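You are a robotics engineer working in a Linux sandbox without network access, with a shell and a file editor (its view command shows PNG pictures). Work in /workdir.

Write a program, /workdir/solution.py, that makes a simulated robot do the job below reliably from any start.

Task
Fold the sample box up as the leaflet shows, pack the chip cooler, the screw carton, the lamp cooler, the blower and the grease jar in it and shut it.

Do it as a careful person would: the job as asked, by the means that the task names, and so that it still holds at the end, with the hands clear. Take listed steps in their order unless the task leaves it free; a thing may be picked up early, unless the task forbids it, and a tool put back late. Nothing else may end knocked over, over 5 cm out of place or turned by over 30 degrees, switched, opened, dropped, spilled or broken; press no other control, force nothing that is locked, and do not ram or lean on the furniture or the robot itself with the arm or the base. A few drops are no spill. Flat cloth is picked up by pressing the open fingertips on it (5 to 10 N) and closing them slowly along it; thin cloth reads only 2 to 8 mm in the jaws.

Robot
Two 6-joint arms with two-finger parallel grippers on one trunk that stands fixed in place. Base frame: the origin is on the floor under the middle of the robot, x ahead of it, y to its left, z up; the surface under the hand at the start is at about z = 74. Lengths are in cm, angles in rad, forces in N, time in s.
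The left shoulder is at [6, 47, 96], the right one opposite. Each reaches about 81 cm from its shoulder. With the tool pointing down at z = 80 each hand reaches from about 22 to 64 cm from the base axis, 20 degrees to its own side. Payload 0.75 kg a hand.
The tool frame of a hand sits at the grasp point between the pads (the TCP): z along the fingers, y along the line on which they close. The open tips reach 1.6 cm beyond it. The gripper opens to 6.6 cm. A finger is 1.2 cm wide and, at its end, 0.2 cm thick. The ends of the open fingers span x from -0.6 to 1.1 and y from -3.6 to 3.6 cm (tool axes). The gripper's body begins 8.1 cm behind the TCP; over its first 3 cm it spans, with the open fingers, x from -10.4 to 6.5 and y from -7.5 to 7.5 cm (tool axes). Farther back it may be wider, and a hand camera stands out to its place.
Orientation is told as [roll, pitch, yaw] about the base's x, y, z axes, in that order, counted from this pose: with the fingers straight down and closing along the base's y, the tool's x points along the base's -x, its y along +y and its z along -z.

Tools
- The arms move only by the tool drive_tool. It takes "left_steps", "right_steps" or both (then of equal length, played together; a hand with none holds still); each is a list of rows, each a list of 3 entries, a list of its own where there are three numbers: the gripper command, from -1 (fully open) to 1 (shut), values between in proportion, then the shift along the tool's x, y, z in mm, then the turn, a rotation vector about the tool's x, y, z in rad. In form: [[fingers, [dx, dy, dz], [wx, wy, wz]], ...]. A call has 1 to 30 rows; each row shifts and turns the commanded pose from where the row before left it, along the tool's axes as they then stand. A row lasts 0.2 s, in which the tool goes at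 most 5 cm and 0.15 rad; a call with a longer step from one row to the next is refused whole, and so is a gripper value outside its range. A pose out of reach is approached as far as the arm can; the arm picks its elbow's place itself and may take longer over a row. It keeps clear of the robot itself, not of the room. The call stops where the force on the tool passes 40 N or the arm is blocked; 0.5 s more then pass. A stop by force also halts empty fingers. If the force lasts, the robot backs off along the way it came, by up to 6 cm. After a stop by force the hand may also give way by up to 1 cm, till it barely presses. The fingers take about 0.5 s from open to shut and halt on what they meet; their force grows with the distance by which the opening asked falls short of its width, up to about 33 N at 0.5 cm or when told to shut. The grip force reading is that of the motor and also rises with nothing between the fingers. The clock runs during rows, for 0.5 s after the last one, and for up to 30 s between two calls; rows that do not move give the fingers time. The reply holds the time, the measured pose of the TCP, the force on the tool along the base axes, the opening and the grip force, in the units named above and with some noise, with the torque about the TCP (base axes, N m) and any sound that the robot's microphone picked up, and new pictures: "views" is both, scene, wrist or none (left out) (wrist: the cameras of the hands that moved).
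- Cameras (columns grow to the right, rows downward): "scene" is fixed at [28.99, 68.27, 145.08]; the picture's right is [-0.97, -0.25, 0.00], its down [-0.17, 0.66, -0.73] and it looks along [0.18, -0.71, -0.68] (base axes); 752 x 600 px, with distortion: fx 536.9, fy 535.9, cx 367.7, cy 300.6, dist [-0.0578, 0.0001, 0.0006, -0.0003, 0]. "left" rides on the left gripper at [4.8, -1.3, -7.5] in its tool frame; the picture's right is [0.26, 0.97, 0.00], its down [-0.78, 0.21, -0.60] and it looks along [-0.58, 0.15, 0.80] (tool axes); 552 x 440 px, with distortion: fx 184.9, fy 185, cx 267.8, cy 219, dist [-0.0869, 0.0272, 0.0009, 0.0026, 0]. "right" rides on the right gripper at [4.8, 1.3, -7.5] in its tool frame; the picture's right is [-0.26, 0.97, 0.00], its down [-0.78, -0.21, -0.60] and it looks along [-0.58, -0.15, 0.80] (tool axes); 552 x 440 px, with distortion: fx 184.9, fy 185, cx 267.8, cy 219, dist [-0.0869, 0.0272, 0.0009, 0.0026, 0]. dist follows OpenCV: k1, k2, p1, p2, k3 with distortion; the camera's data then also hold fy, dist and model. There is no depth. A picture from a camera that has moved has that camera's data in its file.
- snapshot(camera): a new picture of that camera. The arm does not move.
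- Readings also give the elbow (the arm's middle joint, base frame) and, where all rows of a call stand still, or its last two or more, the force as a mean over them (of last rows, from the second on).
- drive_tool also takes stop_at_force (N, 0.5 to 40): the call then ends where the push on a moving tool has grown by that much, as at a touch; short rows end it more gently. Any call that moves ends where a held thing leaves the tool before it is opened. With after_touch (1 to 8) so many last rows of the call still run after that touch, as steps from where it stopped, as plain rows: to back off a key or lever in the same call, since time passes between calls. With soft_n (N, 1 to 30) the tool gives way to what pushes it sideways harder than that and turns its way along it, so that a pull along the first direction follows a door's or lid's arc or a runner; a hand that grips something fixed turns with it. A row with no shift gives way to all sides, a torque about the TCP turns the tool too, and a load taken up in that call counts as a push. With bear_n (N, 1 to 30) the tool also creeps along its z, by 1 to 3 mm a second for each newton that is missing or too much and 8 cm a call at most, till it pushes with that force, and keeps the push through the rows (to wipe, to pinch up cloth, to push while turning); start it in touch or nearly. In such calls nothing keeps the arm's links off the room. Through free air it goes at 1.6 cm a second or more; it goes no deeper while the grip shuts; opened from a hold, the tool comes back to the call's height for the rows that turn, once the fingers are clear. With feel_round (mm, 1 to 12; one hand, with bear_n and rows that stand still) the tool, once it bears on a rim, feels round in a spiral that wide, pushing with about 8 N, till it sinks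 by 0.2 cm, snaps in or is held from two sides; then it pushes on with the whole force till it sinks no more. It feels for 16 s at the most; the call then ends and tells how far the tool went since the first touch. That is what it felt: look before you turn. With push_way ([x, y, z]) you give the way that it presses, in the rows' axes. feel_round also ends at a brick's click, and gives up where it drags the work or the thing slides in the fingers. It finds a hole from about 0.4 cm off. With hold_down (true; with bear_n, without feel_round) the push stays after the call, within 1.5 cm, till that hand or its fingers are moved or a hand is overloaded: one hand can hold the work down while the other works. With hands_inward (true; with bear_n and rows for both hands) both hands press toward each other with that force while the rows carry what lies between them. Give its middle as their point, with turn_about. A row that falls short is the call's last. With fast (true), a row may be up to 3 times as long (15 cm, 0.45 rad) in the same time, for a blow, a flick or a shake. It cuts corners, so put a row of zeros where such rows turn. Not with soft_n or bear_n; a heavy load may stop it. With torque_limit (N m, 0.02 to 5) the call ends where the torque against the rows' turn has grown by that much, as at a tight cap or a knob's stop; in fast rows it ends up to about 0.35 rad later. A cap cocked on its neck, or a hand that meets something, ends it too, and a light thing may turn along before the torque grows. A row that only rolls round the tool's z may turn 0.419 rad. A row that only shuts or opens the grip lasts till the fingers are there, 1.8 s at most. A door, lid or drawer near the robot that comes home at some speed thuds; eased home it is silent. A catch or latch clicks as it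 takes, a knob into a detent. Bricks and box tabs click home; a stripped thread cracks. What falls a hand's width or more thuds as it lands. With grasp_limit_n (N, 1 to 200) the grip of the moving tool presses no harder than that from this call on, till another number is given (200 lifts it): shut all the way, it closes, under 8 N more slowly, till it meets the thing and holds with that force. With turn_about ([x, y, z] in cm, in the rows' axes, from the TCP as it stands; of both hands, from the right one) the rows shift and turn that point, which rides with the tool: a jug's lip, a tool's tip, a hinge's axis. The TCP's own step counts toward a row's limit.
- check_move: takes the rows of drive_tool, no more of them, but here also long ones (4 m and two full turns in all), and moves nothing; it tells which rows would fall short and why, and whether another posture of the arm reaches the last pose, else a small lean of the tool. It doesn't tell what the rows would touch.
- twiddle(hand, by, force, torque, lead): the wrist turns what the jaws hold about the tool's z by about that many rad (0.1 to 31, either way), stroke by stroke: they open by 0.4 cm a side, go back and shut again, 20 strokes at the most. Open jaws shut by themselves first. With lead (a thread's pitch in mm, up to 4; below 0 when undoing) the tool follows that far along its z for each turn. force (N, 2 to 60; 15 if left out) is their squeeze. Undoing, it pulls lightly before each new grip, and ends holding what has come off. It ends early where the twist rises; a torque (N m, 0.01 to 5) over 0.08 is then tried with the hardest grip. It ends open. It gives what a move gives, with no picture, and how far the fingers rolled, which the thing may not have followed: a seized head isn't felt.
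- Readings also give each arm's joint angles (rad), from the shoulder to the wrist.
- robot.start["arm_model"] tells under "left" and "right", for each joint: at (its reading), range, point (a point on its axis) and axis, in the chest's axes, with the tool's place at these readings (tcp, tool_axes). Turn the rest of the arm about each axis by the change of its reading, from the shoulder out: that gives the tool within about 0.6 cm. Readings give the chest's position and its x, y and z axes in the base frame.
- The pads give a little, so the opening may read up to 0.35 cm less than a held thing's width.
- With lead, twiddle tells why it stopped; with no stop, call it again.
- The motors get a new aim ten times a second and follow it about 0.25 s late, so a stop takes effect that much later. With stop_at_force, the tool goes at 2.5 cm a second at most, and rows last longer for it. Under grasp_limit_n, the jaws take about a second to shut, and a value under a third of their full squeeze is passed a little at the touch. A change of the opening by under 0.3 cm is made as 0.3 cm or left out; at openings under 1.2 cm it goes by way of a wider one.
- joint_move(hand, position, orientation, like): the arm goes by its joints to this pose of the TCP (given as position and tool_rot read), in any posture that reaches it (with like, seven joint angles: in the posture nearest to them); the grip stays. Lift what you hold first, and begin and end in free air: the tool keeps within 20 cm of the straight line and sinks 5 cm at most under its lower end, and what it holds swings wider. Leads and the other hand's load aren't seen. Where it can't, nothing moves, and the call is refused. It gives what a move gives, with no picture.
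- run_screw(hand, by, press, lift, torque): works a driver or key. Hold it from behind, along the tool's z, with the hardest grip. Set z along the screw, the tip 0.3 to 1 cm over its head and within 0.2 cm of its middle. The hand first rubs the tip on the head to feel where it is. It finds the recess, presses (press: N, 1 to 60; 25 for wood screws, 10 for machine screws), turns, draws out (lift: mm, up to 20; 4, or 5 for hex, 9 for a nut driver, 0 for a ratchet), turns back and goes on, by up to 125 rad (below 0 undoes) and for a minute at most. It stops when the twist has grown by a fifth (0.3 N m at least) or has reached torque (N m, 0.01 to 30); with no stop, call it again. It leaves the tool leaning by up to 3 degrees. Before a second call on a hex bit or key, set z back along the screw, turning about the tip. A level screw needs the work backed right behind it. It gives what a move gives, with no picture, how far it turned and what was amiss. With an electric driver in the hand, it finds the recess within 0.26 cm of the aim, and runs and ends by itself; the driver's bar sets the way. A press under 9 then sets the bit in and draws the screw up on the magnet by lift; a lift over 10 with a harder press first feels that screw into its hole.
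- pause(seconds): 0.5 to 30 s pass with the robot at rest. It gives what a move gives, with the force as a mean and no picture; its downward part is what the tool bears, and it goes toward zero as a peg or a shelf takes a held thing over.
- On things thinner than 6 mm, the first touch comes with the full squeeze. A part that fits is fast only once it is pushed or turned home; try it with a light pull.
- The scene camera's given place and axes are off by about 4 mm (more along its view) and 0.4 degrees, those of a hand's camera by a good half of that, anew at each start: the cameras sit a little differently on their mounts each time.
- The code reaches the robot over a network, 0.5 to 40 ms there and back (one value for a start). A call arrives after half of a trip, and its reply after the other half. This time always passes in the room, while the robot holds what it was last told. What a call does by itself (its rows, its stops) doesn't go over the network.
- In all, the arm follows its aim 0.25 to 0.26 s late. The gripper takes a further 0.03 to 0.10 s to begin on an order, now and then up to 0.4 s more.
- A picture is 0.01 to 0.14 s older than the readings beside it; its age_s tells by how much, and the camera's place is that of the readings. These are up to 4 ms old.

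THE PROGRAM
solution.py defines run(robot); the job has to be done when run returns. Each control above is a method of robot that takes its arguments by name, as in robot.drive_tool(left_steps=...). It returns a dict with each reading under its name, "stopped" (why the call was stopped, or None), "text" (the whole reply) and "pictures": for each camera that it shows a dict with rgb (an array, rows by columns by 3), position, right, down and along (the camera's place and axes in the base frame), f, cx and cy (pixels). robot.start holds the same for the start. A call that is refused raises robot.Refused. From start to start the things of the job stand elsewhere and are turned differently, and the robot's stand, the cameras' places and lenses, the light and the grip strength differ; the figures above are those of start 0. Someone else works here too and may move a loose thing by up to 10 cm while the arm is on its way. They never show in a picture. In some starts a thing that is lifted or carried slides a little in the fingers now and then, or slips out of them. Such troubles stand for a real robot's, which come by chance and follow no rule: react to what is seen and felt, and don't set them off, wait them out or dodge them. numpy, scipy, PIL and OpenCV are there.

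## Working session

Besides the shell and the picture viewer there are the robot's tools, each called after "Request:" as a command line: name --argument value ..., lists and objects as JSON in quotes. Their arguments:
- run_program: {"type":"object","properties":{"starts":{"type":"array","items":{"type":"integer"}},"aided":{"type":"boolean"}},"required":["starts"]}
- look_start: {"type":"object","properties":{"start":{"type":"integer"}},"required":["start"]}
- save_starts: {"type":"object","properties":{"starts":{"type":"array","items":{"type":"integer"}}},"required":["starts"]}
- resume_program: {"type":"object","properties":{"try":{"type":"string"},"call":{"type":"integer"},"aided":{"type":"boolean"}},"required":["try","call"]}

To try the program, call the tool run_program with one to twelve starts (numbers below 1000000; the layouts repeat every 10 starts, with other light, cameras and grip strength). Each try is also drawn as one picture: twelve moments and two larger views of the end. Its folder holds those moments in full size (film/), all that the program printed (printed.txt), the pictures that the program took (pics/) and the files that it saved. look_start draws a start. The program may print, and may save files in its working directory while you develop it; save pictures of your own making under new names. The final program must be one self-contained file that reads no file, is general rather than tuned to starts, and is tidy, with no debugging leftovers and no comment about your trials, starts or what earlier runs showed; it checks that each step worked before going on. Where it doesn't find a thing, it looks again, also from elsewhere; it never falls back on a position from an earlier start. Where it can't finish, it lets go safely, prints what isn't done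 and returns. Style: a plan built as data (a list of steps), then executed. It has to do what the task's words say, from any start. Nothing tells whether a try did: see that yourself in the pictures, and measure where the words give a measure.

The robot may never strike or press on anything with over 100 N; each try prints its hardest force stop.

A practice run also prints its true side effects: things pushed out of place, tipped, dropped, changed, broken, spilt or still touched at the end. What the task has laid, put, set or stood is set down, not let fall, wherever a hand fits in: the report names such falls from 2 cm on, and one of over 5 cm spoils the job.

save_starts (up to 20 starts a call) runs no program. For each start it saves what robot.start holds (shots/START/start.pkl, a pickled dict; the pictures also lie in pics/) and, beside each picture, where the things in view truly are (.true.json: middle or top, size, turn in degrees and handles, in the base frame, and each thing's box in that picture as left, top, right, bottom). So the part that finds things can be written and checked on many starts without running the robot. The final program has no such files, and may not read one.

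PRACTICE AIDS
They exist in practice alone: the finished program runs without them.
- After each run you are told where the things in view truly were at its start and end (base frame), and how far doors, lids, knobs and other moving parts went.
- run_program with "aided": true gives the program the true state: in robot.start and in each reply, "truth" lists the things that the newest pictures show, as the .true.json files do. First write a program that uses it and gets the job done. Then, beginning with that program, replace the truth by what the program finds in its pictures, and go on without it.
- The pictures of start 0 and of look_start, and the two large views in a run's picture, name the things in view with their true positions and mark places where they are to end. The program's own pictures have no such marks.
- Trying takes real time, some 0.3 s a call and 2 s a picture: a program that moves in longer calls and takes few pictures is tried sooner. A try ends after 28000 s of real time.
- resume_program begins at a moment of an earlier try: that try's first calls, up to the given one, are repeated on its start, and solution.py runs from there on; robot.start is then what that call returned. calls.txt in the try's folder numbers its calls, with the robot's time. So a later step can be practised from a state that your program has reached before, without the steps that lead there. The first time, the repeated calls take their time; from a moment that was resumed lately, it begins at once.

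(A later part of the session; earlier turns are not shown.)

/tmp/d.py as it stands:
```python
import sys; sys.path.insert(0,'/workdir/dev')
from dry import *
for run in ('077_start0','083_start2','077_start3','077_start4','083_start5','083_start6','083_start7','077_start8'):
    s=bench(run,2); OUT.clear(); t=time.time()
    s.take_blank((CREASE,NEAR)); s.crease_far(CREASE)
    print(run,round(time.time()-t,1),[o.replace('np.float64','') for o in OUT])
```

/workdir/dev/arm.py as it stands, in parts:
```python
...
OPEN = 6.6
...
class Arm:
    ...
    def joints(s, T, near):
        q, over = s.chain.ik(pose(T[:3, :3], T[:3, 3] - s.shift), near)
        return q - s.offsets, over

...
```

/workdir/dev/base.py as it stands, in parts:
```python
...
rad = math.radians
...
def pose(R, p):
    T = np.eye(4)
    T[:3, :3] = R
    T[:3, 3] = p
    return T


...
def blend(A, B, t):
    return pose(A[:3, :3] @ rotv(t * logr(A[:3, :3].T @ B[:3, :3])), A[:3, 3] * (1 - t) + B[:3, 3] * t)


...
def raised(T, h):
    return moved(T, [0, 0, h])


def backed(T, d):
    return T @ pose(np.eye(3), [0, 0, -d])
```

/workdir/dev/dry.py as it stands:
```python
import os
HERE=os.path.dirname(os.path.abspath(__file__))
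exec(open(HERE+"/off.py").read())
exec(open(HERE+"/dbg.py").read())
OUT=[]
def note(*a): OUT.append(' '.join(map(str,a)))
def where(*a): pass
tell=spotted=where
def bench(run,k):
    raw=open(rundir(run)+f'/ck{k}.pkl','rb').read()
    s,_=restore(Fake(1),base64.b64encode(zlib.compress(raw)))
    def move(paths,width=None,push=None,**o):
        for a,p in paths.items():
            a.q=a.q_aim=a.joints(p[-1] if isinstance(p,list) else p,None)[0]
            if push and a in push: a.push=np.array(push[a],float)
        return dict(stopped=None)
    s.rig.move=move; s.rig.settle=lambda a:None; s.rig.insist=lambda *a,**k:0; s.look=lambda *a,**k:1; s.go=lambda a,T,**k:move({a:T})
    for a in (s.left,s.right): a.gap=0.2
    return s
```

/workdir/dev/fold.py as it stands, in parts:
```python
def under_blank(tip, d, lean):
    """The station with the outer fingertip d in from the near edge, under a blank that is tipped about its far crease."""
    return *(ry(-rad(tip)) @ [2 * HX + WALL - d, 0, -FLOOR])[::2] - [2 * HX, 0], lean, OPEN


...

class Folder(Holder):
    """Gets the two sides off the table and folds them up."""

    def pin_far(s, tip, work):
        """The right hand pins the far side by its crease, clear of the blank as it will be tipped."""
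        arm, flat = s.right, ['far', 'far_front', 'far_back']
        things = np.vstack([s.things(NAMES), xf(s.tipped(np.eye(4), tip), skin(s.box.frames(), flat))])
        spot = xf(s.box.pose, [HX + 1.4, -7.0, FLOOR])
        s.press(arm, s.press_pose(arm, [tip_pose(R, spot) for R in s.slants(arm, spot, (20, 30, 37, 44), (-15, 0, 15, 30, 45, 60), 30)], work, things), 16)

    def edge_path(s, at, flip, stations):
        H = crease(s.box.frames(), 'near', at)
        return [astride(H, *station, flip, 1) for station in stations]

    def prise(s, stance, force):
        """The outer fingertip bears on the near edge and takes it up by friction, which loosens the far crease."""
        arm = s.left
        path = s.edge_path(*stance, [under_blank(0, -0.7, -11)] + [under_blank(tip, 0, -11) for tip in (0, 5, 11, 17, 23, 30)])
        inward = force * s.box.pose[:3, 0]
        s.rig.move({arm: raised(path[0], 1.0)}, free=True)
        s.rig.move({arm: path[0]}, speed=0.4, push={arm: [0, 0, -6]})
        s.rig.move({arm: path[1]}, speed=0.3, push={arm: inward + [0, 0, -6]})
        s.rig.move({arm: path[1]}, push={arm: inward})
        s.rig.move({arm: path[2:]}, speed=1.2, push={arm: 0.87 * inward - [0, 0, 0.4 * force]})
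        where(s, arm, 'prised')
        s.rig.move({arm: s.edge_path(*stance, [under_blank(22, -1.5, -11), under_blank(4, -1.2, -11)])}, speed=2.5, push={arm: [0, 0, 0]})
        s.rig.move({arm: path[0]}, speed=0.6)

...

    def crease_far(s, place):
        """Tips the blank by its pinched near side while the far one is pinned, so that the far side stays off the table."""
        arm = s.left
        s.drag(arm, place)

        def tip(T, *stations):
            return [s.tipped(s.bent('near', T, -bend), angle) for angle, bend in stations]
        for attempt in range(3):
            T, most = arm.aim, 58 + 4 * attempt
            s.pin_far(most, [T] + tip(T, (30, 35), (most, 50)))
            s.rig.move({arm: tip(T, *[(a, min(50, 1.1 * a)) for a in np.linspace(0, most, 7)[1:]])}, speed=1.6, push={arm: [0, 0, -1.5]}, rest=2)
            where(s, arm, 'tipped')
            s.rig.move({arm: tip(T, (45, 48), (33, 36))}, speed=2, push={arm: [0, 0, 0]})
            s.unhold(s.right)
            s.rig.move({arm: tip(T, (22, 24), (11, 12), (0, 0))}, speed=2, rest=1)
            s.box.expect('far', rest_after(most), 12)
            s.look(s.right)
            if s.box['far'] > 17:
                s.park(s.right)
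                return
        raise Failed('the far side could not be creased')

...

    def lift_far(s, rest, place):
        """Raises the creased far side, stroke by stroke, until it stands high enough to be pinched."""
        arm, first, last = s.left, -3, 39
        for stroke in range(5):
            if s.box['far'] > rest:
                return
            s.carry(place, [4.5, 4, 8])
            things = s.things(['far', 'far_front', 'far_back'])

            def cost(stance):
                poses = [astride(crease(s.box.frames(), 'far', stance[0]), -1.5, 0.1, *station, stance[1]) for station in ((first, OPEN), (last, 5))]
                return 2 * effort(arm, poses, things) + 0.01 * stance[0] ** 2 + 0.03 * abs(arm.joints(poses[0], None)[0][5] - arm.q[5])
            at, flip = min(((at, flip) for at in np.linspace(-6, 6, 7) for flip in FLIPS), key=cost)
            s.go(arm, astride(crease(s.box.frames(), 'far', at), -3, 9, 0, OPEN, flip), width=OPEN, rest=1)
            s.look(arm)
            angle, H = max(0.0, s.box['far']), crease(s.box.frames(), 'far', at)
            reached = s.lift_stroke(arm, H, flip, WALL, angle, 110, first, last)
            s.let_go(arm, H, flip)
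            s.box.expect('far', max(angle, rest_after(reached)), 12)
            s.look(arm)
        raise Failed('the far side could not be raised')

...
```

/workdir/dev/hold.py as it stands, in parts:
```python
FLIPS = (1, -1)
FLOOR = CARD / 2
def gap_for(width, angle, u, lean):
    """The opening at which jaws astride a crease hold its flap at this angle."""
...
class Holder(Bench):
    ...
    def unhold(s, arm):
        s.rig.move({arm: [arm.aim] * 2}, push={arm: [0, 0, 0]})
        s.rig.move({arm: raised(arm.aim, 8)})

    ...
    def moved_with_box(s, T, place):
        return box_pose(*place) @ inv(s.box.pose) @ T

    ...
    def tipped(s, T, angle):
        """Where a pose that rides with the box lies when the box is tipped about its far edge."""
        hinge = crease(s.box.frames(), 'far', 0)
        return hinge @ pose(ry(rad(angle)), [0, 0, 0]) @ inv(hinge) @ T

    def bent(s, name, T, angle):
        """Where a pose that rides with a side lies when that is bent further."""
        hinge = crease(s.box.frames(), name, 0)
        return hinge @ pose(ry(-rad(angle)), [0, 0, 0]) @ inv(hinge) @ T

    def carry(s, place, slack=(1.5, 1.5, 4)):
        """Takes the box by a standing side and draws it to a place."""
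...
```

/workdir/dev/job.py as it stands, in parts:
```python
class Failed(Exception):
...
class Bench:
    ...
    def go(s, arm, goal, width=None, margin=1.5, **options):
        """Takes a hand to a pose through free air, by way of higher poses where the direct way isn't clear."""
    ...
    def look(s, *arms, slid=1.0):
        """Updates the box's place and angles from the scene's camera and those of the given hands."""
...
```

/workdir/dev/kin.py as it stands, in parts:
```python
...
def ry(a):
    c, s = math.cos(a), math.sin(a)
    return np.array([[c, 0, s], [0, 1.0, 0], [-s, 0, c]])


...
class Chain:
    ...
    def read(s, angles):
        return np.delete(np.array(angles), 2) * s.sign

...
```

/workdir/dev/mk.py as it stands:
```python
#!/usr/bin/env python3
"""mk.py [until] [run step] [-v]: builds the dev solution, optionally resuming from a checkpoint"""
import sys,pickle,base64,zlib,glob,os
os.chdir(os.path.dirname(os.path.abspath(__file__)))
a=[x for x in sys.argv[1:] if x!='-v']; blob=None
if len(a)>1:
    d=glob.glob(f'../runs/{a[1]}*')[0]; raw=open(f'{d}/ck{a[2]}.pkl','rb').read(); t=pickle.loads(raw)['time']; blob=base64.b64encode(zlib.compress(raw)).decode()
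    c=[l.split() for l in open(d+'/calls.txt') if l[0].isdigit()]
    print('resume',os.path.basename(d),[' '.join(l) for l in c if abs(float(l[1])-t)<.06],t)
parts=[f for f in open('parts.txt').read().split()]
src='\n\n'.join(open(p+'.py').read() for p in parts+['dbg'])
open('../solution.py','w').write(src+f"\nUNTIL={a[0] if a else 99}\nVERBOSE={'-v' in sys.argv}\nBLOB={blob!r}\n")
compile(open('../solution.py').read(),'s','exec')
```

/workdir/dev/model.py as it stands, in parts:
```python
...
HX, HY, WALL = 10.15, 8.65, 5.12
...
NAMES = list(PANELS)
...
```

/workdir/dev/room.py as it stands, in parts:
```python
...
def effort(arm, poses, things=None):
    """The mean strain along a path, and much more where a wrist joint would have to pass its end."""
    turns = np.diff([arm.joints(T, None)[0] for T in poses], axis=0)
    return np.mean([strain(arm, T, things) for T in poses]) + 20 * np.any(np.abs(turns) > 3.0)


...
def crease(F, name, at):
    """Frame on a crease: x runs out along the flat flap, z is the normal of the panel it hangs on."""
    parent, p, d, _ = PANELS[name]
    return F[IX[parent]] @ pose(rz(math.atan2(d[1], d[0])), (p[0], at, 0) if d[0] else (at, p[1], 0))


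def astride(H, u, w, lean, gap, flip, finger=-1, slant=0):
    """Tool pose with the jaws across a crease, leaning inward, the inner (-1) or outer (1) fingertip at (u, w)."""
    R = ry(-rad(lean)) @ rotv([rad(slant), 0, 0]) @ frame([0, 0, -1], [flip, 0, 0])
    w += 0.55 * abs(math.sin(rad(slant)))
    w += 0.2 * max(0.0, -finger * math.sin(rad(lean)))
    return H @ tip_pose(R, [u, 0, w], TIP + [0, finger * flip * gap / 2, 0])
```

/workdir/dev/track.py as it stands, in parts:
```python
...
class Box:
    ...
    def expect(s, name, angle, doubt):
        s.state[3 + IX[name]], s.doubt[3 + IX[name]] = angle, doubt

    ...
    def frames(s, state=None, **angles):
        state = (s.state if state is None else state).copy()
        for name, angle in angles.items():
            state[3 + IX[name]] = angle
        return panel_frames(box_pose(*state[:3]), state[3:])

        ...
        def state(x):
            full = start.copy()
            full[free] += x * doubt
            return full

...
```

```bash
cd /workdir/dev; ./n 086_start4 | sed -n '/== 2 /,/== 3 /p;/== 5 /,/== 6 /p;/== 9 /,/== 10 /p' | grep -v "press\|held"; ./n 086_start8 | sed -n '/== 2 /,/== 3 /p;/== 5 /,$p' | grep -v "press\|held" | head -32
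```

```text
96 == 2 take_blank ((41, 9, -22), (44, 21, 4))
96 stance (3, -1) 2.4
105 look#0 576 0.89 [41.5 7.1 -8.4] | d[0.2 0.1 0.6] 
109 look#1 560 0.98 [41.5 7.1 -8.5] | d[0.2 0.1 0.5] 
117 prised l tip[-8.2 3.3 13.2] err[0.5 0.3 -0.1] gap6.59 g0.1 F[-2. -1. -9.] o15/75.52 [41.3 7. -9.] 
124 scooped l tip[-8.8 3. 11.] err[-0.1 -0. 0.2] gap6.59 g0.1 F[1. -0. -8.] o13/75.52 nF1 [41.3 7. -9.] 
127 pinch l tip[-10.4 3.1 10.4] err[-0.1 0.1 0.1] gap0.0 g24.6 F[5. -10. -7.] o14/75.52 nF1 [41.3 7. -9.] 
132 look#2 853 0.89 [41.5 7.1 -8.6] | d[0.2 0.1 0.4] nF1
132 stance (3, -1) 2.4
136 look#3 576 0.89 [41.5 7.1 -8.6] | d[0.2 0.1 0.4] nF1
140 look#4 572 0.98 [41.5 7.1 -8.6] | d[0.2 0.1 0.4] nF1
148 prised l tip[-8.1 3.4 13.2] err[0.6 0.4 -0.1] gap6.59 g0.1 F[0. -1. -8.] o13/75.50 nF1 [41.3 7. -9.] 
156 scooped l tip[-8.6 3. 11.] err[0.1 -0. 0.2] gap6.59 g0.0 F[-0. 0. -7.] o14/75.50 [41.3 7. -9.] 
158 pinch l tip[-10.3 3. 10.3] err[-0. 0. 0.] gap0.0 g25.3 F[5. -10. -7.] o14/75.50 [41.3 7. -9.] 
163 look#5 844 0.89 [41.5 7.1 -8.8] | d[0.2 0.1 0.2] 
163 stance (3, -1) 2.3
167 look#6 577 0.89 [41.5 7.2 -8.8] | d[0.2 0.2 0.2] 
171 look#7 571 0.98 [41.5 7.1 -8.9] | d[0.2 0.1 0.1] 
179 prised l tip[-8.5 3. 13.2] err[0.2 0. -0.1] gap6.59 g0.7 F[-7. 1. -7.] o15/75.56 n5 f28 fF2 F2 K5 [42.7 6.7 -9.] 
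186 scooped l tip[-8.9 2.8 10.8] err[-0.2 -0.2 -0.] gap6.59 g0.5 F[-2. -0. -9.] o14/75.53 n3 f23 fF1 F3 K4 [42.2 6.9 -9.] 
189 pinch l tip[-9.8 3. 10.4] err[0.4 0. 0.1] gap0.23 g32.5 F[13. -16. -6.] o15/75.55 n18 f25 fF1 F3 K6 [42.3 6.8 -9.] 
193 look#8 443 0.89 [41.6 7.1 -8.9] n74 f9 | d[0.2 0.1 0.1] n72 f11 fF1
193 == 3 crease_far (41, 9, -22)
230 == 5 lift_far 36 (39, 21, 2)
234 look#13 476 0.99 [39. 21.2 2.3] n72 f24 | d[0.1 0.1 0.3] n72 f24 fF1 fW1
243 pin u-2.1 [-1.9 0.] [4.4 -0.3] gap6.31 g6.7 F[13. -6. 20.] n72 f24 fF1 fW1 [38.9 21.1 2.] 
245 lift [52.3 18. 5.7] [-1.9 0.1] [3.7 1.9] gap5.81 g4.8 F[11. -7. 11.] n72 f53 fF1 fW1 [38.9 21.1 2.] 
247 lift [80.5 39. 5.] [-1.7 0.3] [2. 3.2] gap4.64 g5.5 F[8. -3. 7.] n72 f70 fF1 fW1 [38. 21.2 2.] 
252 look#14 415 0.99 [37.3 21.3 2.2] n72 f35 | d[0.1 0.1 0.2] n72 f35 fF1 fW1
254 look#15 427 0.98 [37.4 21.3 2.3] n72 f35 | d[0.2 0.1 0.3] n72 f35 fF1 fW1
264 pin u-2.5 [-2.4 0.] [3.9 -0.3] gap6.35 g4.8 F[7. -4. 21.] n72 f35 fF1 fW1 [37.3 21.2 2.] 
266 lift [67.6 18. 5.3] [-2.4 0.1] [2.6 1.7] gap5.22 g3.5 F[8. -7. 13.] n72 f70 fF1 fW1 [37.3 21.2 2.] 
268 lift [102.1 39. 3.9] [-1.8 0.2] [-0.5 1.2] gap1.63 g1.7 F[2. -1. 10.] n72 f121 fF1 fW1 [37.2 21.2 2.] 
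273 look#16 393 0.99 [37. 21.4 2.1] n72 f62 | d[0.1 0.1 0.1] n71 f62 fW1
273 == 6 turn_side far (39, 21, 2)
378 == 9 fold_ears back 88
378 ear far_back 0.7 [[0.5, 0.8, -0.4], [0.9, -0.3, 0.4], [0.1, -0.6, -0.8]]
378 ear near_back 0.3 [[-1.0, 0.1, 0.0], [0.1, 0.8, -0.6], [-0.1, -0.6, -0.8]]
389 look#28 386 0.91 [39.8 10.4 -0.6] n62 f61 nF85 fF86 | d[0.1 0.2 0.4] n61 f62 nF86 fF86 fB-1 fW1
406 far_back l tip[9.4 4.7 3.6] err[0.1 0. -0.1] gap0.0 g26.2 F[-12. 6. 4.] o19/75.37 n61 f63 nF86 fF86 fB152 fW1 [39.7 10.2 -1.] 
409 look#29 421 0.97 [40. 10.4 -0.3] n61 f64 nF85 fF86 fB78 | d[0.3 0.2 0.7] n61 f63 nF86 fF86 fB78 fW1
414 far_back l tip[9.6 4.4 3.3] err[-0.1 0. -0.] gap0.0 g25.4 F[-12. 7. 4.] o18/75.37 n61 f63 nF86 fF86 fB159 fW1 [39.7 10.2 -1.] 
417 look#30 432 0.98 [40. 10.4 -0.4] n61 f64 nF85 fF86 fB83 | d[0.3 0.2 0.6] n61 f63 nF86 fF86 fB83 fW1
422 STOP row 6 (left hand): the force on the tool passed its limit at 47 N (the readings
425 near_back l tip[-13.7 13.6 2.4] err[0. 0. 0.] gap0.0 g0.0 F[2. -2. -10.] o11/75.37 n56 f63 nF86 fF85 nB-1 fB83 fW1 [39.8 10.1 -1.] 
425 STOP row 3 (left hand)
427 look#31 503 0.85 [40.1 10.2 -0.2] n60 f65 nF85 fF86 nB88 fB83 | d[0.2 0.2 0.8] n60 f63 nF86 fF85 nB5 fB83 fW1
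430 == 10 set_upright far
104 == 2 take_blank ((41, 9, -22), (44, 21, 4))
104 stance (3, -1) 2.1
115 look#0 207 0.63 [43. 4.8 -22.8] | d[-0.1 0.7 0.2] 
118 look#1 308 0.89 [42.6 4.3 -22.9] | d[-0.5 0.2 0.1] 
126 prised l tip[-8.3 3.3 13.2] err[0.4 0.3 -0.] gap6.61 g0.0 F[0. 0. -8.] o15/76.07 [43.1 4.1 -23.] 
134 scooped l tip[-8.9 3.2 10.6] err[-0.2 0.2 -0.2] gap6.61 g0.1 F[-4. 4. -5.] o16/76.05 n50 f11 F2 K3 [43.9 3.8 -24.] 
136 pinch l tip[-10.2 2.9 10.4] err[0.1 -0.1 0.2] gap0.0 g19.8 F[6. -9. -6.] o16/76.06 n27 K3 [43.7 3.8 -24.] 
141 look#2 348 0.64 [43.4 3.9 -24.1] | d[-0.2 0.1 -0.1] n27
141 stance (3, -1) 2.1
146 look#3 197 0.60 x2 [43.6 4.5 -24.3] f-1 | d[0. 0.7 -0.3] n27
150 look#4 276 0.84 [43.7 3.8 -23.6] f-3 | d[0.1 0. 0.4] n27
158 prised l tip[-8.3 3.3 13.1] err[0.4 0.3 -0.1] gap6.61 g0.1 F[-2. -1. -6.] o16/76.06 n28 [43.6 3.8 -24.] 
165 scooped l tip[-8.9 2.9 10.6] err[-0.2 -0.1 -0.2] gap6.61 g0.1 F[-5. -0. -5.] o16/76.06 n57 f14 F2 K4 [43.9 3.7 -24.] 
168 pinch l tip[-10.7 2.9 10.] err[-0.4 -0.1 -0.3] gap0.61 g29.4 F[-1. -6. -0.] o15/76.06 n56 f17 F2 K4 [44.1 3.7 -24.] 
172 look#5 212 0.73 [44.6 3.9 -24.9] n73 f11 | d[-0.1 0.5 0.1] n74 f5
172 == 3 crease_far (41, 9, -22)
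214 == 5 lift_far 36 (39, 21, 2)
217 look#10 351 0.90 [39.6 22.4 6.6] n71 f19 | d[-0.5 0.1 -0.4] n72 f18 fW1
227 pin u-1.9 [-1.8 0.2] [4.8 -0.1] gap6.55 g8.1 F[3. -1. 21.] n72 f18 fW1 [40.1 22.3 7.] 
229 lift [46.9 18. 6.1] [-1.7 0.2] [4.1 2.2] gap6.14 g5.9 F[12. -7. 13.] n72 f44 fW1 [40.1 22.3 7.] 
231 lift [74.9 39. 5.3] [-1.7 0.3] [2.5 3.7] gap5.35 g4.5 F[9. -4. 15.] n72 f72 fW1 [40.1 22.3 7.] 
236 look#11 341 0.90 [39.4 22.4 6.7] n71 f33 | d[-0.5 0.1 -0.3] n72 f31 fW1
237 look#12 349 0.89 [39.4 22.5 6.7] n72 f33 | d[-0.5 0.2 -0.3] n72 f31 fW1
247 pin u-2.4 [-1.5 0.3] [4.3 0.2] gap5.72 g4.3 F[10. -3. 19.] n72 f2 fW1 [39.5 22.5 6.] 
249 lift [61.4 18. 5.] [-1.1 0.3] [2. 1.2] gap3.29 g0.1 F[4. -4. 13.] n72 f14 fW1 [39.5 22.5 6.] 
253 look#13 336 0.86 [38.9 22.6 6.] n71 f14 | d[-0.5 0.1 -0.] n72 f14 fW1
255 look#14 346 0.87 [38.9 22.6 6.] n71 f14 | d[-0.5 0.1 -0.] n72 f14 fW1
264 pin u-1.8 [-1.6 0.2] [4.9 -0.1] gap6.52 g7.1 F[11. -4. 22.] n72 f14 fW1 [39.4 22.5 6.] 
266 lift [41.4 18. 6.1] [-1.6 0.2] [4.2 2.2] gap6.1 g6.5 F[12. -7. 12.] n72 f42 fW1 [39.4 22.5 6.] 
269 lift [68.5 39. 5.5] [-1.4 0.4] [2.2 3.2] gap4.59 g4.5 F[7. -3. 7.] n71 f54 fW1 [37.8 22.5 6.] 
274 look#15 301 0.80 [37.4 22.6 6.] n71 f30 | d[-0.4 0.1 -0.] n71 f28 fW1
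276 look#16 331 0.83 [37.3 22.6 6.] n71 f29 | d[-0.5 0.1 -0.] n71 f28 fW1
```

```bash
cd /workdir/dev; python3 - <<'E'
f=open('fold.py').read()
f=f.replace("""        s.rig.move({arm: path[0]}, speed=0.4, push={arm: [0, 0, -6]})
        s.rig.move({arm: path[1]}, speed=0.3, push={arm: inward + [0, 0, -6]})
        s.rig.move({arm: path[1]}, push={arm: inward})
""","""        s.rig.move({arm: path[0]}, speed=0.4, push={arm: [0, 0, -6]}, views='both')
        where(s, arm, 'down')
        s.rig.move({arm: path[1]}, speed=0.3, push={arm: inward + [0, 0, -6]}, views='both')
        where(s, arm, 'in')
        s.rig.move({arm: path[1]}, push={arm: inward}, views='both')
        where(s, arm, 'free')
""")
open('fold.py','w').write(f)
E
./mk.py 3 086_start4 2
```

```text
resume 086_start4 ['45 95.8 s drive_tool'] 95.8
```

Request:
resume_program --try "086_start4" --call 45 --aided true

```text
start 4: the program ran to its end; ended at 133 s after 25 calls; force stops 0; side effects: sample box left side is still touched; picture: runs/087_start4/film.png
truly, at the start (base frame, cm): sample box middle [41.3, 7.0, 74.1], turned -9.0 degrees; chip cooler middle [37.5, -23.6, 75.2], turned -95.0 degrees; sample box inside top [41.3, 7.2, 74.3], turned -9.0 degrees; screw carton middle [36.5, -35.3, 75.1], turned -85.0 degrees; lamp cooler middle [48.1, -20.3, 75.2], turned -67.0 degrees; blower middle [55.9, -26.2, 75.0], turned -68.0 degrees; grease jar middle [48.8, -33.4, 75.4], turned -93.0 degrees; sample box left side middle [28.7, 8.9, 74.1], turned to 0.0 degrees (shut 90.0, open 0.0); sample box front wall middle [39.6, -4.1, 74.1], turned to -0.0 degrees (shut 90.0, open 0.0); sample box left front ear middle [27.0, -2.2, 74.1], turned to -0.0 degrees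 (shut 90.0, open 0.0); sample box wall top middle [39.1, -7.0, 74.1], turned to -0.0 degrees (shut 90.0, open 0.0); sample box inner wall middle [38.7, -9.8, 74.1], turned to -0.0 degrees (shut 90.0, open 0.0); sample box back wall middle [43.0, 18.1, 74.1], turned to -0.0 degrees (shut 90.0, open 0.0); sample box left back ear middle [30.5, 20.0, 74.1], turned to 0.0 degrees (shut 90.0, open 0.0); sample box right side middle [53.9, 5.0, 74.1], turned to 0.0 degrees (shut 90.0, open 0.0); sample box right front ear middle [52.1, -6.1, 74.1], turned to -0.0 degrees (shut 90.0, open 0.0)
truly, at the end (base frame, cm): sample box middle [41.3, 6.7, 74.4], turned -8.0 degrees; chip cooler middle [37.5, -23.6, 75.2], turned -95.0 degrees; sample box inside top [41.3, 6.8, 74.5], turned -8.0 degrees; screw carton middle [36.5, -35.3, 75.1], turned -85.0 degrees; lamp cooler middle [48.1, -20.3, 75.2], turned -67.0 degrees; blower middle [55.9, -26.2, 75.0], turned -68.0 degrees; grease jar middle [48.8, -33.4, 75.4], turned -93.0 degrees; sample box left side middle [30.5, 8.3, 77.0], turned to 71.7 degrees (shut 90.0, open 0.0); sample box left back ear middle [32.1, 19.3, 77.0], turned to -0.4 degrees (shut 90.0, open 0.0); sample box right front ear middle [52.2, -6.3, 74.6], turned to 1.3 degrees (shut 90.0, open 0.0); sample box right side middle [53.8, 4.8, 74.6], turned to 10.9 degrees (shut 90.0, open 0.0); sample box left front ear middle [28.8, -2.9, 77.0], turned to -0.2 degrees (shut 90.0, open 0.0); sample box back wall middle [43.0, 17.8, 74.4], turned to -0.4 degrees (shut 90.0, open 0.0); sample box front wall middle [39.6, -4.5, 74.4], turned to 1.0 degrees (shut 90.0, open 0.0); sample box wall top middle [39.2, -7.3, 74.4], turned to -0.0 degrees (shut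 90.0, open 0.0); sample box inner wall middle [38.8, -10.1, 74.5], turned to -0.0 degrees (shut 90.0, open 0.0)
truly, parts that move: sample box left side turns from 90 (shut) to 0 (open) degrees: 0 at the start, 0 to 71.7 on the way, 71.7 at the end; sample box front wall turns from 90 (shut) to 0 (open) degrees: -0 at the start, -0 to 2.9 on the way, 1 at the end; sample box left front ear turns from 90 (shut) to 0 (open) degrees: -0 at the start, -0.2 to -0 on the way, -0.2 at the end; sample box wall top turns from 90 (shut) to 0 (open) degrees: -0 at the start, -0 to -0 on the way, -0 at the end; sample box inner wall turns from 90 (shut) to 0 (open) degrees: -0 at the start, -0 to -0 on the way, -0 at the end; sample box back wall turns from 90 (shut) to 0 (open) degrees: -0 at the start, -0.4 to 6 on the way, -0.4 at the end; sample box left back ear turns from 90 (shut) to 0 (open) degrees: 0 at the start, -0.4 to 0 on the way, -0.4 at the end; sample box right side turns from 90 (shut) to 0 (open) degrees: 0 at the start, 0 to 27.5 on the way, 10.9 at the end
```

```bash
cd /workdir/dev; ./n | grep -v "press\|held\|look" | head -14; ls ../runs/087*/pics | head -30; cat mont.py
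```

```text
/workdir/runs/087_start4
96 == 2 take_blank ((41, 9, -22), (44, 21, 4))
96 stance (3, -1) 2.4
114 down l tip[-13. 3.4 0.2] err[-0.3 0.4 -0.3] gap6.59 g0.0 F[-1. 2. 6.] o16/75.50 [41.3 7. -9.] 
115 in l tip[-11.9 3.3 0.4] err[0.1 0.3 -0.2] gap6.59 g0.1 F[-9. 6. 5.] o14/75.50 [41.3 7. -9.] 
116 free l tip[-11.9 3.3 0.4] err[0.2 0.3 -0.2] gap6.59 g0.4 F[-10. 11. 3.] o14/75.50 [41.3 7. -9.] 
119 prised l tip[-8.7 2.9 13.] err[0. -0.1 -0.2] gap6.59 g0.1 F[-4. -2. -7.] o14/75.59 n4 f28 fF2 F2 K4 [42.5 6.7 -8.] 
126 scooped l tip[-8.8 3. 10.8] err[-0.1 -0. 0.] gap6.59 g0.0 F[-1. 1. -9.] o15/75.55 n3 f23 fF1 F3 K5 [42.1 6.8 -9.] 
128 pinch l tip[-9.7 3.2 10.5] err[0.6 0.2 0.2] gap0.23 g33.1 F[15. -15. -4.] o16/75.56 n18 f26 fF1 F3 K6 [42.3 6.8 -9.] 
066_scene.json
066_scene.png
067_right.json
067_right.png
071_scene.json
071_scene.png
072_left.json
072_left.png
074_left.json
074_left.png
074_scene.json
074_scene.png
075_left.json
075_left.png
075_scene.json
075_scene.png
076_left.json
076_left.png
076_scene.json
076_scene.png
087_scene.json
087_scene.png
088_right.json
088_right.png
import sys,glob
from PIL import Image,ImageDraw
def mont(files,out,cols=3,w=552):
    ims=[Image.open(f).convert('RGB') for f in files]
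    h=int(w*0.8)
    rows=(len(ims)+cols-1)//cols
    m=Image.new('RGB',(w*cols,h*rows))
    for j,(im,f) in enumerate(zip(ims,files)):
        im=im.resize((w,h),Image.LANCZOS); ImageDraw.Draw(im).text((4,4),f.split('/')[-1],fill=(255,255,0))
        m.paste(im,((j%cols)*w,(j//cols)*h))
    m.save(out)
if __name__=='__main__':
    mont(sys.argv[4:],sys.argv[1],int(sys.argv[2]),int(sys.argv[3]))
```

```bash
cd /workdir/dev; python3 - <<'E'
f=open('fold.py').read()
a=f.index("    def edge_path("); b=f.index("    def crease_far(")
new='''    def edge_path(s, at, flip):
        """Poses in which the outer finger comes down by the near edge, takes it up, gets under it, and the jaws pinch the side."""
        near = s.box['near'] * (s.box['near'] > 6)
        least = WALL * math.sin(rad(near))
        stations = [under_blank(tip, near, max(least, hold), lean) for tip, hold, lean in
                    ((0, 0, -11), (5, 0.1, -15), (11, 0.5, -27), (17, 1.5, -38), (23, 2.6, -42))]
        stations = [(WALL + 0.8, -FLOOR, -11, OPEN)] + stations + [pinch_side(24, -42), pinch_side(12, -28), pinch_side(0, -15)]
        return [astride(crease(s.box.frames(), 'near', at), *station, flip, 1) for station in stations]

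    def take_blank(s, places):
        """Pins the flat blank and tips it up by its near edge, which takes little force, till the left hand can pinch the side."""
        arm, pinned = s.left, None

        def cost(stance):
            path = s.edge_path(*stance)
            later = [s.moved_with_box(T, place) for T, place in zip((s.tipped(s.bent('near', path[-1], -50), 58), s.bent('near', path[-1], 69)), places)]
            return 4 * effort(arm, path[:2] + path[3::2] + later, s.things(NAMES)) + (stance[0] / 8) ** 2
        for attempt in range(8):
            stance = min(((at, flip) for at in ((0, 3, 6), (-2, 1.5, 4.5))[attempt % 2] for flip in FLIPS), key=cost)
            note('stance', stance, round(cost(stance), 1))
            s.go(arm, raised(s.edge_path(*stance)[0], 7), width=OPEN, rest=1)
            if pinned is None or np.linalg.norm(s.box.state[:2] - pinned) > 0.6:
                s.unhold(s.right)
                s.pin_far(26, s.edge_path(*stance)[::2])
                pinned = s.box.state[:2].copy()
            s.look(arm, slid=0.5)
            path, arm.finger = s.edge_path(*stance), stance[1]
            inward = (8 + attempt % 3 if s.box['near'] < 10 else 2) * s.box.pose[:3, 0]
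            s.rig.move({arm: raised(path[0], 1.0)}, free=True)
            s.rig.move({arm: path[0]}, speed=0.4, push={arm: [0, 0, -6]})
            s.rig.move({arm: path[1]}, speed=0.3, push={arm: inward + [0, 0, -4]})
            s.rig.move({arm: path[1]}, push={arm: inward})
            s.rig.move({arm: path[2:4]}, speed=0.6, push={arm: 0.8 * inward})
            where(s, arm, 'lifted')
            s.rig.move({arm: path[4:6]}, speed=0.8, push={arm: [0, 0, 0]})
            where(s, arm, 'scooped')
            s.rig.move({arm: [blend(*path[5:7], t) for t in (0, 0, 0.3, 0.6, 1, 1)]}, width=np.linspace(5.5, 0, 6), grasp_limit_n=200, rest=2)
            where(s, arm, 'pinch')
            arm.finger = 0
            if 0.08 < arm.gap < 0.45:
                s.unhold(s.right)
                s.rig.move({arm: path[7:]}, speed=1.5, rest=1)
                s.box.expect('near', 73, 5)
                s.box.expect('far', 10, 8)
                s.look(s.right)
                return
            s.rig.move({arm: backed(arm.aim, 4)}, width=OPEN)
            s.go(arm, raised(path[0], 9), rest=1)
            s.box.expect('near', 15, 20)
            s.look(arm)
        raise Failed('the flat box could not be lifted off the table')

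'''
f=f[:a]+new+f[b:]
b=f.index("class Folder")
f='''def under_blank(tip, near, hold, lean):
    """The station at which the near edge of a blank, tipped about its far crease, lies this far up the outer finger's pad."""
    edge = ry(-rad(tip)) @ ([2 * HX, 0, 0] + ry(-rad(near)) @ [WALL, 0, -FLOOR])
    return *(edge - ry(-rad(lean)) @ [0, 0, hold])[::2] - [2 * HX, 0], lean, OPEN


def pinch_side(tip, lean):
    """The station at which the jaws pinch the near side of a tipped blank."""
    return *(ry(-rad(tip)) @ [2 * HX, 0, 0] + ry(-rad(lean)) @ [0, 0, 2.7])[::2] - [2 * HX, 0], lean, 0


'''+f[b:]
f=f.replace("work, things), 16)","work, things))")
a=f.index("    def lift_far(")
f=f[:a]+'''    def far_stroke(s, at, flip):
        """Poses and openings in which the inner fingertip pins the floor while the outer one takes the far side up and over."""
        angle, u = max(0.0, s.box['far']), -1.0
        hold = WALL * math.sin(rad(angle + 3)) - u * math.sin(rad(3))
        stations = [(u, p, gap_for(WALL, p + math.degrees(math.asin(min(1, (hold - u * math.sin(rad(p))) / WALL))), u, p)) for p in (-3, 4, 10, 16)]
        gap = stations[-1][2]
        stations = [(u - 0.3, -3, OPEN)] + stations + [(-0.6, 13, 0.75 * gap), (-0.4, 10, 0.5 * gap), (-0.35, 10, 0.25 * gap), (-0.35, 14, 0.5), (-0.35, 28, 0.5)]
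        return [astride(crease(s.box.frames(), 'far', at), u, 0.1, p, g, flip) for u, p, g in stations], [g for u, p, g in stations]

    def lift_far(s, rest, place):
        """Raises the creased far side until it stands high enough to be pinched."""
        arm = s.left
        for stroke in range(5):
            if s.box['far'] > rest:
                return
            s.carry(place, [4, 4, 8])
            things = s.things(['far', 'far_front', 'far_back'])

            def cost(stance):
                poses = s.far_stroke(*stance)[0][::3]
                return 2 * effort(arm, poses, things) + 0.01 * stance[0] ** 2 + 0.03 * abs(arm.joints(poses[0], None)[0][5] - arm.q[5])
            stance = min(((at, flip) for at in np.linspace(-6, 6, 7) for flip in FLIPS), key=cost)
            s.go(arm, raised(s.far_stroke(*stance)[0][0], 8), width=OPEN, rest=1)
            s.look(arm)
            (path, gaps), arm.finger, H = s.far_stroke(*stance), -stance[1], crease(s.box.frames(), 'far', stance[0])
            s.rig.move({arm: raised(path[0], 1.0)}, free=True)
            s.rig.move({arm: path[0]}, speed=0.4)
            s.rig.move({arm: path[:1] * 2}, push={arm: [0, 0, -18]})
            s.rig.move({arm: path[1]}, width=gaps[1] - 0.2, speed=0.3, grasp_limit_n=200)
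            tell(s, arm, H, stance[1], 'pinned')
            s.rig.move({arm: path[2:5]}, width=np.array(gaps[2:5]) - 0.25, speed=0.8)
            tell(s, arm, H, stance[1], 'leant')
            s.rig.move({arm: path[5:9]}, width=gaps[5:8] + [0], speed=0.4, rest=1)
            tell(s, arm, H, stance[1], 'shut')
            s.rig.move({arm: path[9]}, speed=1.2, push={arm: [0, 0, -5]}, rest=1)
            tell(s, arm, H, stance[1], 'over')
            s.rig.move({arm: raised(path[7], 0.5)}, width=3.5, push={arm: [0, 0, 0]})
            arm.finger = 0
            s.rig.move({arm: raised(path[1], 8)}, width=OPEN, rest=1)
            s.box.expect('far', 50, 18)
            s.look(arm, slid=1.5)
        raise Failed('the far side could not be raised')
'''
open('fold.py','w').write(f)
h=open('hold.py').read()
h=h.replace("""        s.rig.move({arm: [arm.aim] * 2}, push={arm: [0, 0, 0]})
        s.rig.move({arm: raised(arm.aim, 8)})""","""        if arm.push.any():
            s.rig.move({arm: [arm.aim] * 2}, push={arm: [0, 0, 0]})
            s.rig.move({arm: raised(arm.aim, 8)})""")
open('hold.py','w').write(h)
E
python3 /tmp/d.py | head -3;  ./n 086_start1 | sed -n '/== 8 /,$p' | grep -v "held"
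```

```text
077_start0 1.1 ['stance (0, -1) 7.2', 'press right 2.0 tilt 37 gap 1.8', 'press right 1.8 tilt 37 gap 1.9']
083_start2 1.0 ['stance (3, -1) 2.0', 'press right 4.1 tilt 37 gap 1.3', 'press right 2.1 tilt 37 gap 1.9']
077_start3 1.0 ['stance (3, -1) 2.2', 'press right 4.7 tilt 37 gap 1.3', 'press right 2.0 tilt 37 gap 1.9']
244 == 8 fold_ears front 88
244 ear far_front 1.6 [[0.3, -0.7, -0.6], [-0.9, -0.1, -0.4], [0.2, 0.7, -0.7]]
244 ear near_front 0.5 [[-1.0, 0.1, -0.0], [0.1, 0.9, 0.4], [0.0, 0.4, -0.9]]
244 press left 0.0 tilt 10 gap 3.4
248 look#13 449 0.81 [40.1 10.1 0.6] n73 f73 | d[-0.3 -0.1 -0.4] n72 f72 fF-1 fB-1 fW1
263 far_front r tip[8.6 -4.6 3.5] err[-0. 0. 0.1] gap0.0 g18.6 F[-14. -14. 5.] o20/75.96 n72 f65 fF144 fB-1 fW1 [40.4 10.2 1.] 
265 look#14 301 0.76 [40.2 10.2 1.] n72 f67 fF73 | d[-0.2 -0. 0.] n72 f65 fF73 fB-1 fW1
271 far_front r tip[9.5 -4.4 3.4] err[0. -0.1 0.1] gap0.0 g18.1 F[-17. -14. 5.] o21/75.95 n72 f63 fF157 fB-1 fW1 [40.3 10.3 1.] 
273 look#15 293 0.71 [40.2 10.2 1.1] n72 f64 fF80 | d[-0.1 -0.1 0.1] n72 f63 fF80 fB-1 fW1
279 far_front r tip[9.8 -4.3 3.3] err[-0. -0.1 0.1] gap0.0 g18.2 F[-15. -14. 6.] o21/75.95 n72 f62 fF162 fB-1 fW1 [40.3 10.3 1.] 
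282 look#16 365 0.76 [40.2 10.2 1.1] n72 f63 fF85 | d[-0.1 -0.1 0.1] n72 f62 fF86 fB-1 fW1
292 near_front r tip[-8.4 -4.8 3.5] err[0.3 -0.2 0.1] gap0.0 g17.9 F[-5. -10. 4.] o21/75.95 n64 f62 nF145 fF86 fB-1 fW1 [40.3 10.3 1.] 
295 look#17 444 0.75 [40.1 10.2 1.1] n65 f62 nF74 fF85 | d[-0.2 -0.1 0.1] n64 f62 nF74 fF86 fB-1 fW1
300 near_front r tip[-9.5 -4.5 3.5] err[0.1 -0.2 0.1] gap0.0 g17.7 F[-6. -15. 5.] o22/75.94 n62 f62 nF158 fF86 fB-1 fW1 [40.3 10.3 1.] 
303 look#18 452 0.79 [40. 10.3 1.1] n62 f62 nF81 fF85 | d[-0.3 -0. 0.1] n62 f62 nF81 fF86 fB-1 fW1
308 near_front r tip[-9.7 -4.4 3.4] err[0.2 -0.2 0.1] gap0.0 g18.2 F[-6. -15. 6.] o21/75.94 n61 f62 nF162 fF86 fB-1 fW1 [40.3 10.3 1.] 
311 look#19 434 0.78 [40. 10.3 1.1] n62 f62 nF86 fF86 | d[-0.3 -0. 0.1] n61 f62 nF86 fF86 fB-1 fW1
314 == 9 fold_ears back 88
314 ear far_back 0.6 [[0.5, 0.7, -0.4], [0.9, -0.4, 0.4], [0.1, -0.6, -0.8]]
314 ear near_back 0.5 [[-1.0, 0.1, 0.0], [0.1, 0.8, -0.6], [-0.1, -0.6, -0.8]]
314 press right 0.6 tilt 34 gap 2.1
325 look#20 428 0.89 [40. 10.3 1.] n62 f62 nF87 fF85 | d[-0.3 -0. -0.] n61 f62 nF86 fF86 fB-1 fW1
348 far_back l tip[9.4 4.7 3.6] err[0. 0.1 0.] gap0.0 g19.5 F[-12. 6. 3.] o17/75.54 n61 f63 nF86 fF86 fB151 fW1 [40.3 10.3 1.] 
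351 look#21 435 0.92 [40.1 10.3 1.4] n60 f64 nF87 fF85 fB75 | d[-0.2 -0. 0.4] n61 f63 nF86 fF86 fB77 fW1
356 far_back l tip[9.6 4.5 3.4] err[-0. 0.2 0.] gap0.0 g19.9 F[-12. 7. 4.] o15/75.54 n61 f63 nF86 fF86 fB158 fW1 [40.3 10.3 1.] 
359 look#22 428 0.90 [40.1 10.3 1.4] n60 f64 nF87 fF85 fB81 | d[-0.2 -0. 0.4] n61 f62 nF86 fF86 fB82 fW1
364 far_back l tip[9.8 4.4 3.3] err[-0.1 0.2 0.1] gap0.0 g20.0 F[-12. 7. 4.] o17/75.54 n61 f62 nF86 fF86 fB160 fW1 [40.3 10.3 1.] 
367 look#23 425 0.91 [40.2 10.3 1.4] n60 f63 nF87 fF85 fB86 | d[-0.1 -0. 0.4] n61 f62 nF86 fF86 fB86 fW1
372 STOP row 6 (left hand)
375 near_back l tip[-13.5 13.3 2.8] err[0. 0. 0.] gap0.0 g0.1 F[0. -1. -1.] o13/75.54 n56 f62 nF86 fF86 fB86 fW1 [40.3 10.2 1.] 
375 STOP row 3 (left hand): the force on the tool passed its limit at 42 N (the readings
377 look#24 384 0.65 [40.5 9.6 2.4] n49 f62 nF86 fF85 nB63 fB86 | d[-0.2 -0.1 0.4] n63 f62 nF86 fF86 nB1 fB86 fW1
384 near_back l tip[-10.4 4.3 3.5] err[0.1 -0. 0.1] gap0.0 g0.0 F[3. -1. 4.] o12/75.54 n63 f62 nF86 fF86 fB86 fW1 [40.7 9.7 2.] 
386 look#25 423 0.81 [40.4 9.6 2.3] n63 f62 nF87 fF85 nB84 fB86 | d[-0.3 -0.1 0.3] n63 f62 nF86 fF86 fB86 fW1
389 == 10 set_upright far
389 take ('far', 2, -1, -12) 0.6
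394 look#26 540 0.77 [40.5 9.7 2.1] n61 f62 nF86 fF85 nB48 fB88 | d[-0.2 -0. 0.1] n63 f62 nF86 fF86 fB86 fW1
398 took l tip[10.3 1.9 2.] err[0.1 -0.1 -0.] gap0.21 g25.8 F[-10. 7. 3.] n63 f89 nF86 fF86 fB86 fW1 [40.9 9.6 2.] 
401 look#27 515 0.76 [40.6 9.5 2.5] n61 f73 nF86 fF85 nB48 fB88 | d[-0.3 -0.1 0.5] n63 f73 nF86 fF86 fB86 fW1
401 == 11 raise_front (39, 4, -5)
401 front (-5, -1) 14.1
409 take ('near', 0, 1, 0) 0.0
412 look#28 459 0.72 [40.6 9.5 2.5] n64 f73 nF85 fF86 nB48 fB88 | d[-0.3 -0.1 0.5] n63 f73 nF86 fF86 fB86 fW1
416 took l tip[-10.1 0.2 1.8] err[0.1 0.2 -0.1] gap0.21 g25.9 F[-3. 5. 4.] n89 f73 nF86 fF86 fB86 fW1 [41. 9.5 2.] 
420 under r tip[-4.4 -15.7 4.4] err[0.6 0.1 1.2] gap5.99 g0.0 F[-9. -9. 6.] n91 f73 nF86 fF86 fB86 F2 fW1 [41.4 9.6 3.] 
424 pinched r tip[-4.6 -15.9 5.2] err[0.4 0.2 0.9] gap0.21 g26.6 F[-0. 2. 3.] n89 f73 nF86 fF86 fB86 F26 R8 I7 K2 fW1 [41.2 9.4 3.] 
432 curled r tip[-4.7 -13.9 5.7] err[0.3 0.3 1.2] gap0.21 g26.0 F[9. 15. -5.] n72 f73 nF86 fF86 fB86 F18 R9 I57 K2 fW1 [39.6 4.4 -5.] 
432 press left 1.7 tilt 34 gap 1.9
435 look#29 445 0.86 [39.5 4.2 -4.9] n60 f70 nF84 fF83 nB48 fB85 F28 R24 I23 | d[-0.1 -0.1 0.1] n72 f73 nF86 fF86 fB86 F18 R9 I57 K2 fW1
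441 upright r tip[-5.2 -9.8 8.7] err[0.3 -0.1 0.7] gap0.19 g25.8 F[-14. -26. -6.] o20/75.76 n70 f73 nF86 fF86 fB86 F66 R6 I37 K2 fW1 [39.6 4.2 -5.] 
445 look#30 422 0.84 [39.4 4.3 -5.6] n70 f73 nF86 fF84 nB47 fB86 F31 I37 | d[-0.2 -0. 0.4] n70 f73 nF86 fF86 fB86 F30 R4 I35 fW1
445 == 12 roll_front
455 level r tip[4.7 -7. 5.8] err[0.7 -0.1 1.5] gap4.73 g0.8 F[-10. -11. 7.] o16/75.60 n71 f73 nF86 fF98 fB86 F92 R8 I56 fW1 [39.6 4.3 -6.] 
458 take ('far', 4.5, -1, -24) 1.6
460 look#31 534 0.91 [39.4 4.2 -5.5] n70 f74 nF92 fF92 nB46 fB87 F85 R4 I76 | d[-0.1 -0.1 0.5] n71 f73 nF102 fF100 fB86 F92 R9 I57 fW1
464 took l tip[10.3 4.5 2.2] err[0.1 0. 0.1] gap0.23 g26.1 F[-12. 9. 5.] o7/80.98 n71 f87 nF101 fF102 fB81 F91 R10 I58 fW1 [39.6 4.4 -6.] 
467 take ('near', 2, 1, 0) 0.1
470 look#32 431 0.81 [39.3 4.4 -5.8] n72 f76 nF92 fF92 nB46 fB87 F92 R2 I69 | d[-0.3 -0. 0.2] n71 f87 nF101 fF101 fB81 F91 R10 I58 fW1
474 took l tip[-10.2 2. 1.8] err[-0. -0. -0.1] gap0.21 g26.3 F[-0. 0. 5.] o6/80.89 n88 f77 nF91 fF92 fB81 F90 R10 I59 fW1 [39.6 4.5 -6.] 
478 shut r tip[4.8 -7.5 5.2] err[0.6 0.9 3.3] gap2.36 g25.6 F[-13. -16. 16.] n89 f80 nF92 fF91 fB81 F91 R5 I101 fW1 [39.6 4.5 -6.] 
479 shut r tip[4.8 -7.6 5.2] err[0.7 0.8 3.2] gap2.05 g25.7 F[-12. -15. 16.] n89 f81 nF93 fF91 fB81 F91 R5 I104 fW1 [39.6 4.5 -6.] 
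480 shut r tip[4.8 -7.7 5.2] err[0.7 0.7 3.2] gap1.88 g23.3 F[-12. -15. 19.] n89 f81 nF94 fF91 fB81 F91 R6 I106 fW1 [39.6 4.5 -6.] 
482 shut r tip[4.8 -7.7 5.2] err[0.7 0.7 3.2] gap1.81 g20.8 F[-11. -14. 18.] n89 f81 nF94 fF91 fB81 F91 R6 I107 fW1 [39.6 4.5 -6.] 
483 shut r tip[4.8 -7.8 5.1] err[0.7 0.6 3.2] gap1.63 g26.0 F[-19. -24. 17.] n89 f82 nF94 fF91 fB81 F91 R6 I109 fW1 [39.6 4.5 -6.] 
484 shut r tip[4.8 -7.8 5.1] err[0.7 0.5 3.2] gap1.56 g25.6 F[-19. -21. 18.] n89 f82 nF94 fF91 fB81 F91 R6 I111 fW1 [39.6 4.5 -5.] 
486 == 13 seat_front (42, 1, -15)
488 press 0.8 [0.45 -0.12 -0.88]
496 look#33 395 0.77 [41.3 2.7 -11.] n84 f87 nF93 fF92 nB46 fB86 F88 R55 I122 | d[-0.2 -0. -0.] n84 f84 nF90 fF90 fB81 F90 R5 I123 fW1
501 pressed l tip[-7.9 -7.8 5.7] err[0.1 0.2 -0.] gap0.0 g17.9 F[0. -9. 21.] o22/80.80 n84 f84 nF89 fF90 fB81 F87 R10 I112 fW1 [41.5 2.7 -11.] 
503 jaws 0 r tip[4.6 -8.4 5.1] err[0.1 1.7 3.2] gap1.29 g5.6 F[0. 5. 23.] o19/81.40 n85 f85 nF89 fF90 fB81 F88 R10 I118 fW1 [41.5 2.7 -11.] 
504 jaws 1.5 r tip[4.7 -8.4 5.1] err[0.1 1.7 3.2] gap1.54 g0.1 F[-0. 5. 23.] o18/81.24 n85 f85 nF89 fF90 fB81 F88 R11 I118 K-2 fW1 [41.5 2.7 -11.] 
505 jaws 0 r tip[4.6 -8.4 5.1] err[0.1 1.7 3.2] gap0.86 g25.5 F[-1. 5. 23.] o7/79.18 n86 f86 nF90 fF90 fB81 F90 R13 I128 fW1 [41.5 2.7 -11.] 
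510 pressed l tip[-8. -7.4 5.4] err[-0. 0.5 -0.3] gap0.0 g18.3 F[-2. -5. 21.] o21/80.79 n86 f86 nF89 fF90 fB81 F87 R10 I116 fW1 [41.5 2.7 -11.] 
511 jaws 0 r tip[4.7 -8.4 5.] err[0.2 1.7 3.1] gap0.99 g6.7 F[3. 9. 19.] o8/79.06 n87 f87 nF90 fF90 fB81 F90 R12 I132 fW1 [41.5 2.7 -11.] 
512 jaws 1.5 r tip[4.7 -8.5 4.6] err[0.2 1.6 2.7] gap1.61 g3.1 F[-3. 2. 14.] o8/79.05 n87 f87 nF90 fF90 fB81 F90 R13 I131 fW1 [41.5 2.7 -11.] 
513 jaws 0 r tip[4.8 -8.5 4.6] err[0.2 1.6 2.7] gap1.14 g25.9 F[2. 7. 19.] o8/79.05 n87 f87 nF90 fF90 fB81 F90 R13 I132 fW1 [41.6 2.5 -12.] 
517 pressed l tip[-8. -5.8 3.4] err[-0. 1.7 -2.4] gap0.0 g18.2 F[2. -5. 8.] o12/79.78 n87 f87 nF90 fF90 fB81 F90 R12 I132 fW1 [41.6 2.1 -13.] 
518 jaws 0 r tip[4.8 -8.8 4.1] err[0.2 1.4 2.1] gap1.6 g6.6 F[-7. -2. 12.] o7/79.20 n87 f87 nF90 fF90 fB81 F90 R12 I132 fW1 [41.6 2.1 -13.] 
520 jaws 1.5 r tip[4.8 -8.8 4.] err[0.2 1.3 2.1] gap1.6 g5.1 F[7. 12. 15.] o8/79.20 n87 f87 nF90 fF90 fB81 F90 R14 I131 fW1 [41.6 2.1 -13.] 
521 jaws 0 r tip[4.8 -8.8 4.] err[0.2 1.3 2.1] gap1.43 g25.7 F[-1. 4. 14.] o7/79.20 n87 f87 nF90 fF90 fB81 F90 R17 I131 fW1 [41.6 2.1 -13.] 
524 ODD drive_tool {'right hand out of reach, approached as far as the arm can': "row 1 (row 1: the arm can't take that pose from this posture; short by 0.0 cm and 0.052 rad)"}
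527 pressed l tip[-8.2 -8.4 5.8] err[-0.2 -0.1 0.1] gap0.0 g18.6 F[-3. -12. 26.] n86 f86 nF90 fF90 fB81 F90 R20 I126 fW1 [41.6 2.1 -13.] 
528 jaws 0 r tip[4.8 -8.8 4.] err[-0. 0. 0.] gap1.61 g8.7 F[2. 2. -0.] o25/81.73 n86 f86 nF90 fF90 fB81 F90 R20 I126 fW1 [41.6 2.1 -13.] 
529 jaws 1.5 r tip[4.8 -8.8 4.] err[-0. -0. 0.] gap1.61 g5.1 F[6. 5. 2.] o26/81.73 n86 f86 nF90 fF90 fB81 F90 R20 I126 fW1 [41.6 2.1 -13.] 
530 jaws 0 r tip[4.8 -8.8 4.] err[0. -0. -0.] gap1.43 g23.5 F[3. 4. 4.] o27/81.72 n86 f86 nF90 fF90 fB81 F90 R23 I127 fW1 [41.6 2.1 -13.] 
535 pressed l tip[-7.9 -6. 3.2] err[0.1 2. -2.6] gap0.0 g17.9 F[2. -5. 11.] o1/79.59 n86 f86 nF90 fF90 fB81 F90 R18 I128 fW1 [41.5 2. -13.] 
536 jaws 0 r tip[4.8 -8.8 3.9] err[-0. -0. -0.1] gap1.73 g8.3 F[-0. -2. 0.] o10/79.01 n86 f86 nF90 fF90 fB81 F90 R18 I127 fW1 [41.5 2. -13.] 
537 jaws 1.5 r tip[4.8 -8.8 3.9] err[-0. -0. -0.1] gap1.73 g8.1 F[-2. -1. 1.] o10/79.01 n86 f86 nF90 fF90 fB81 F90 R18 I127 fW1 [41.5 2. -13.] 
538 jaws 0 r tip[4.8 -8.9 3.9] err[-0. -0.1 -0.1] gap1.46 g25.9 F[-2. -2. 2.] o9/79.01 n86 f86 nF90 fF90 fB81 F90 R23 I127 fW1 [41.5 2. -13.] 
```

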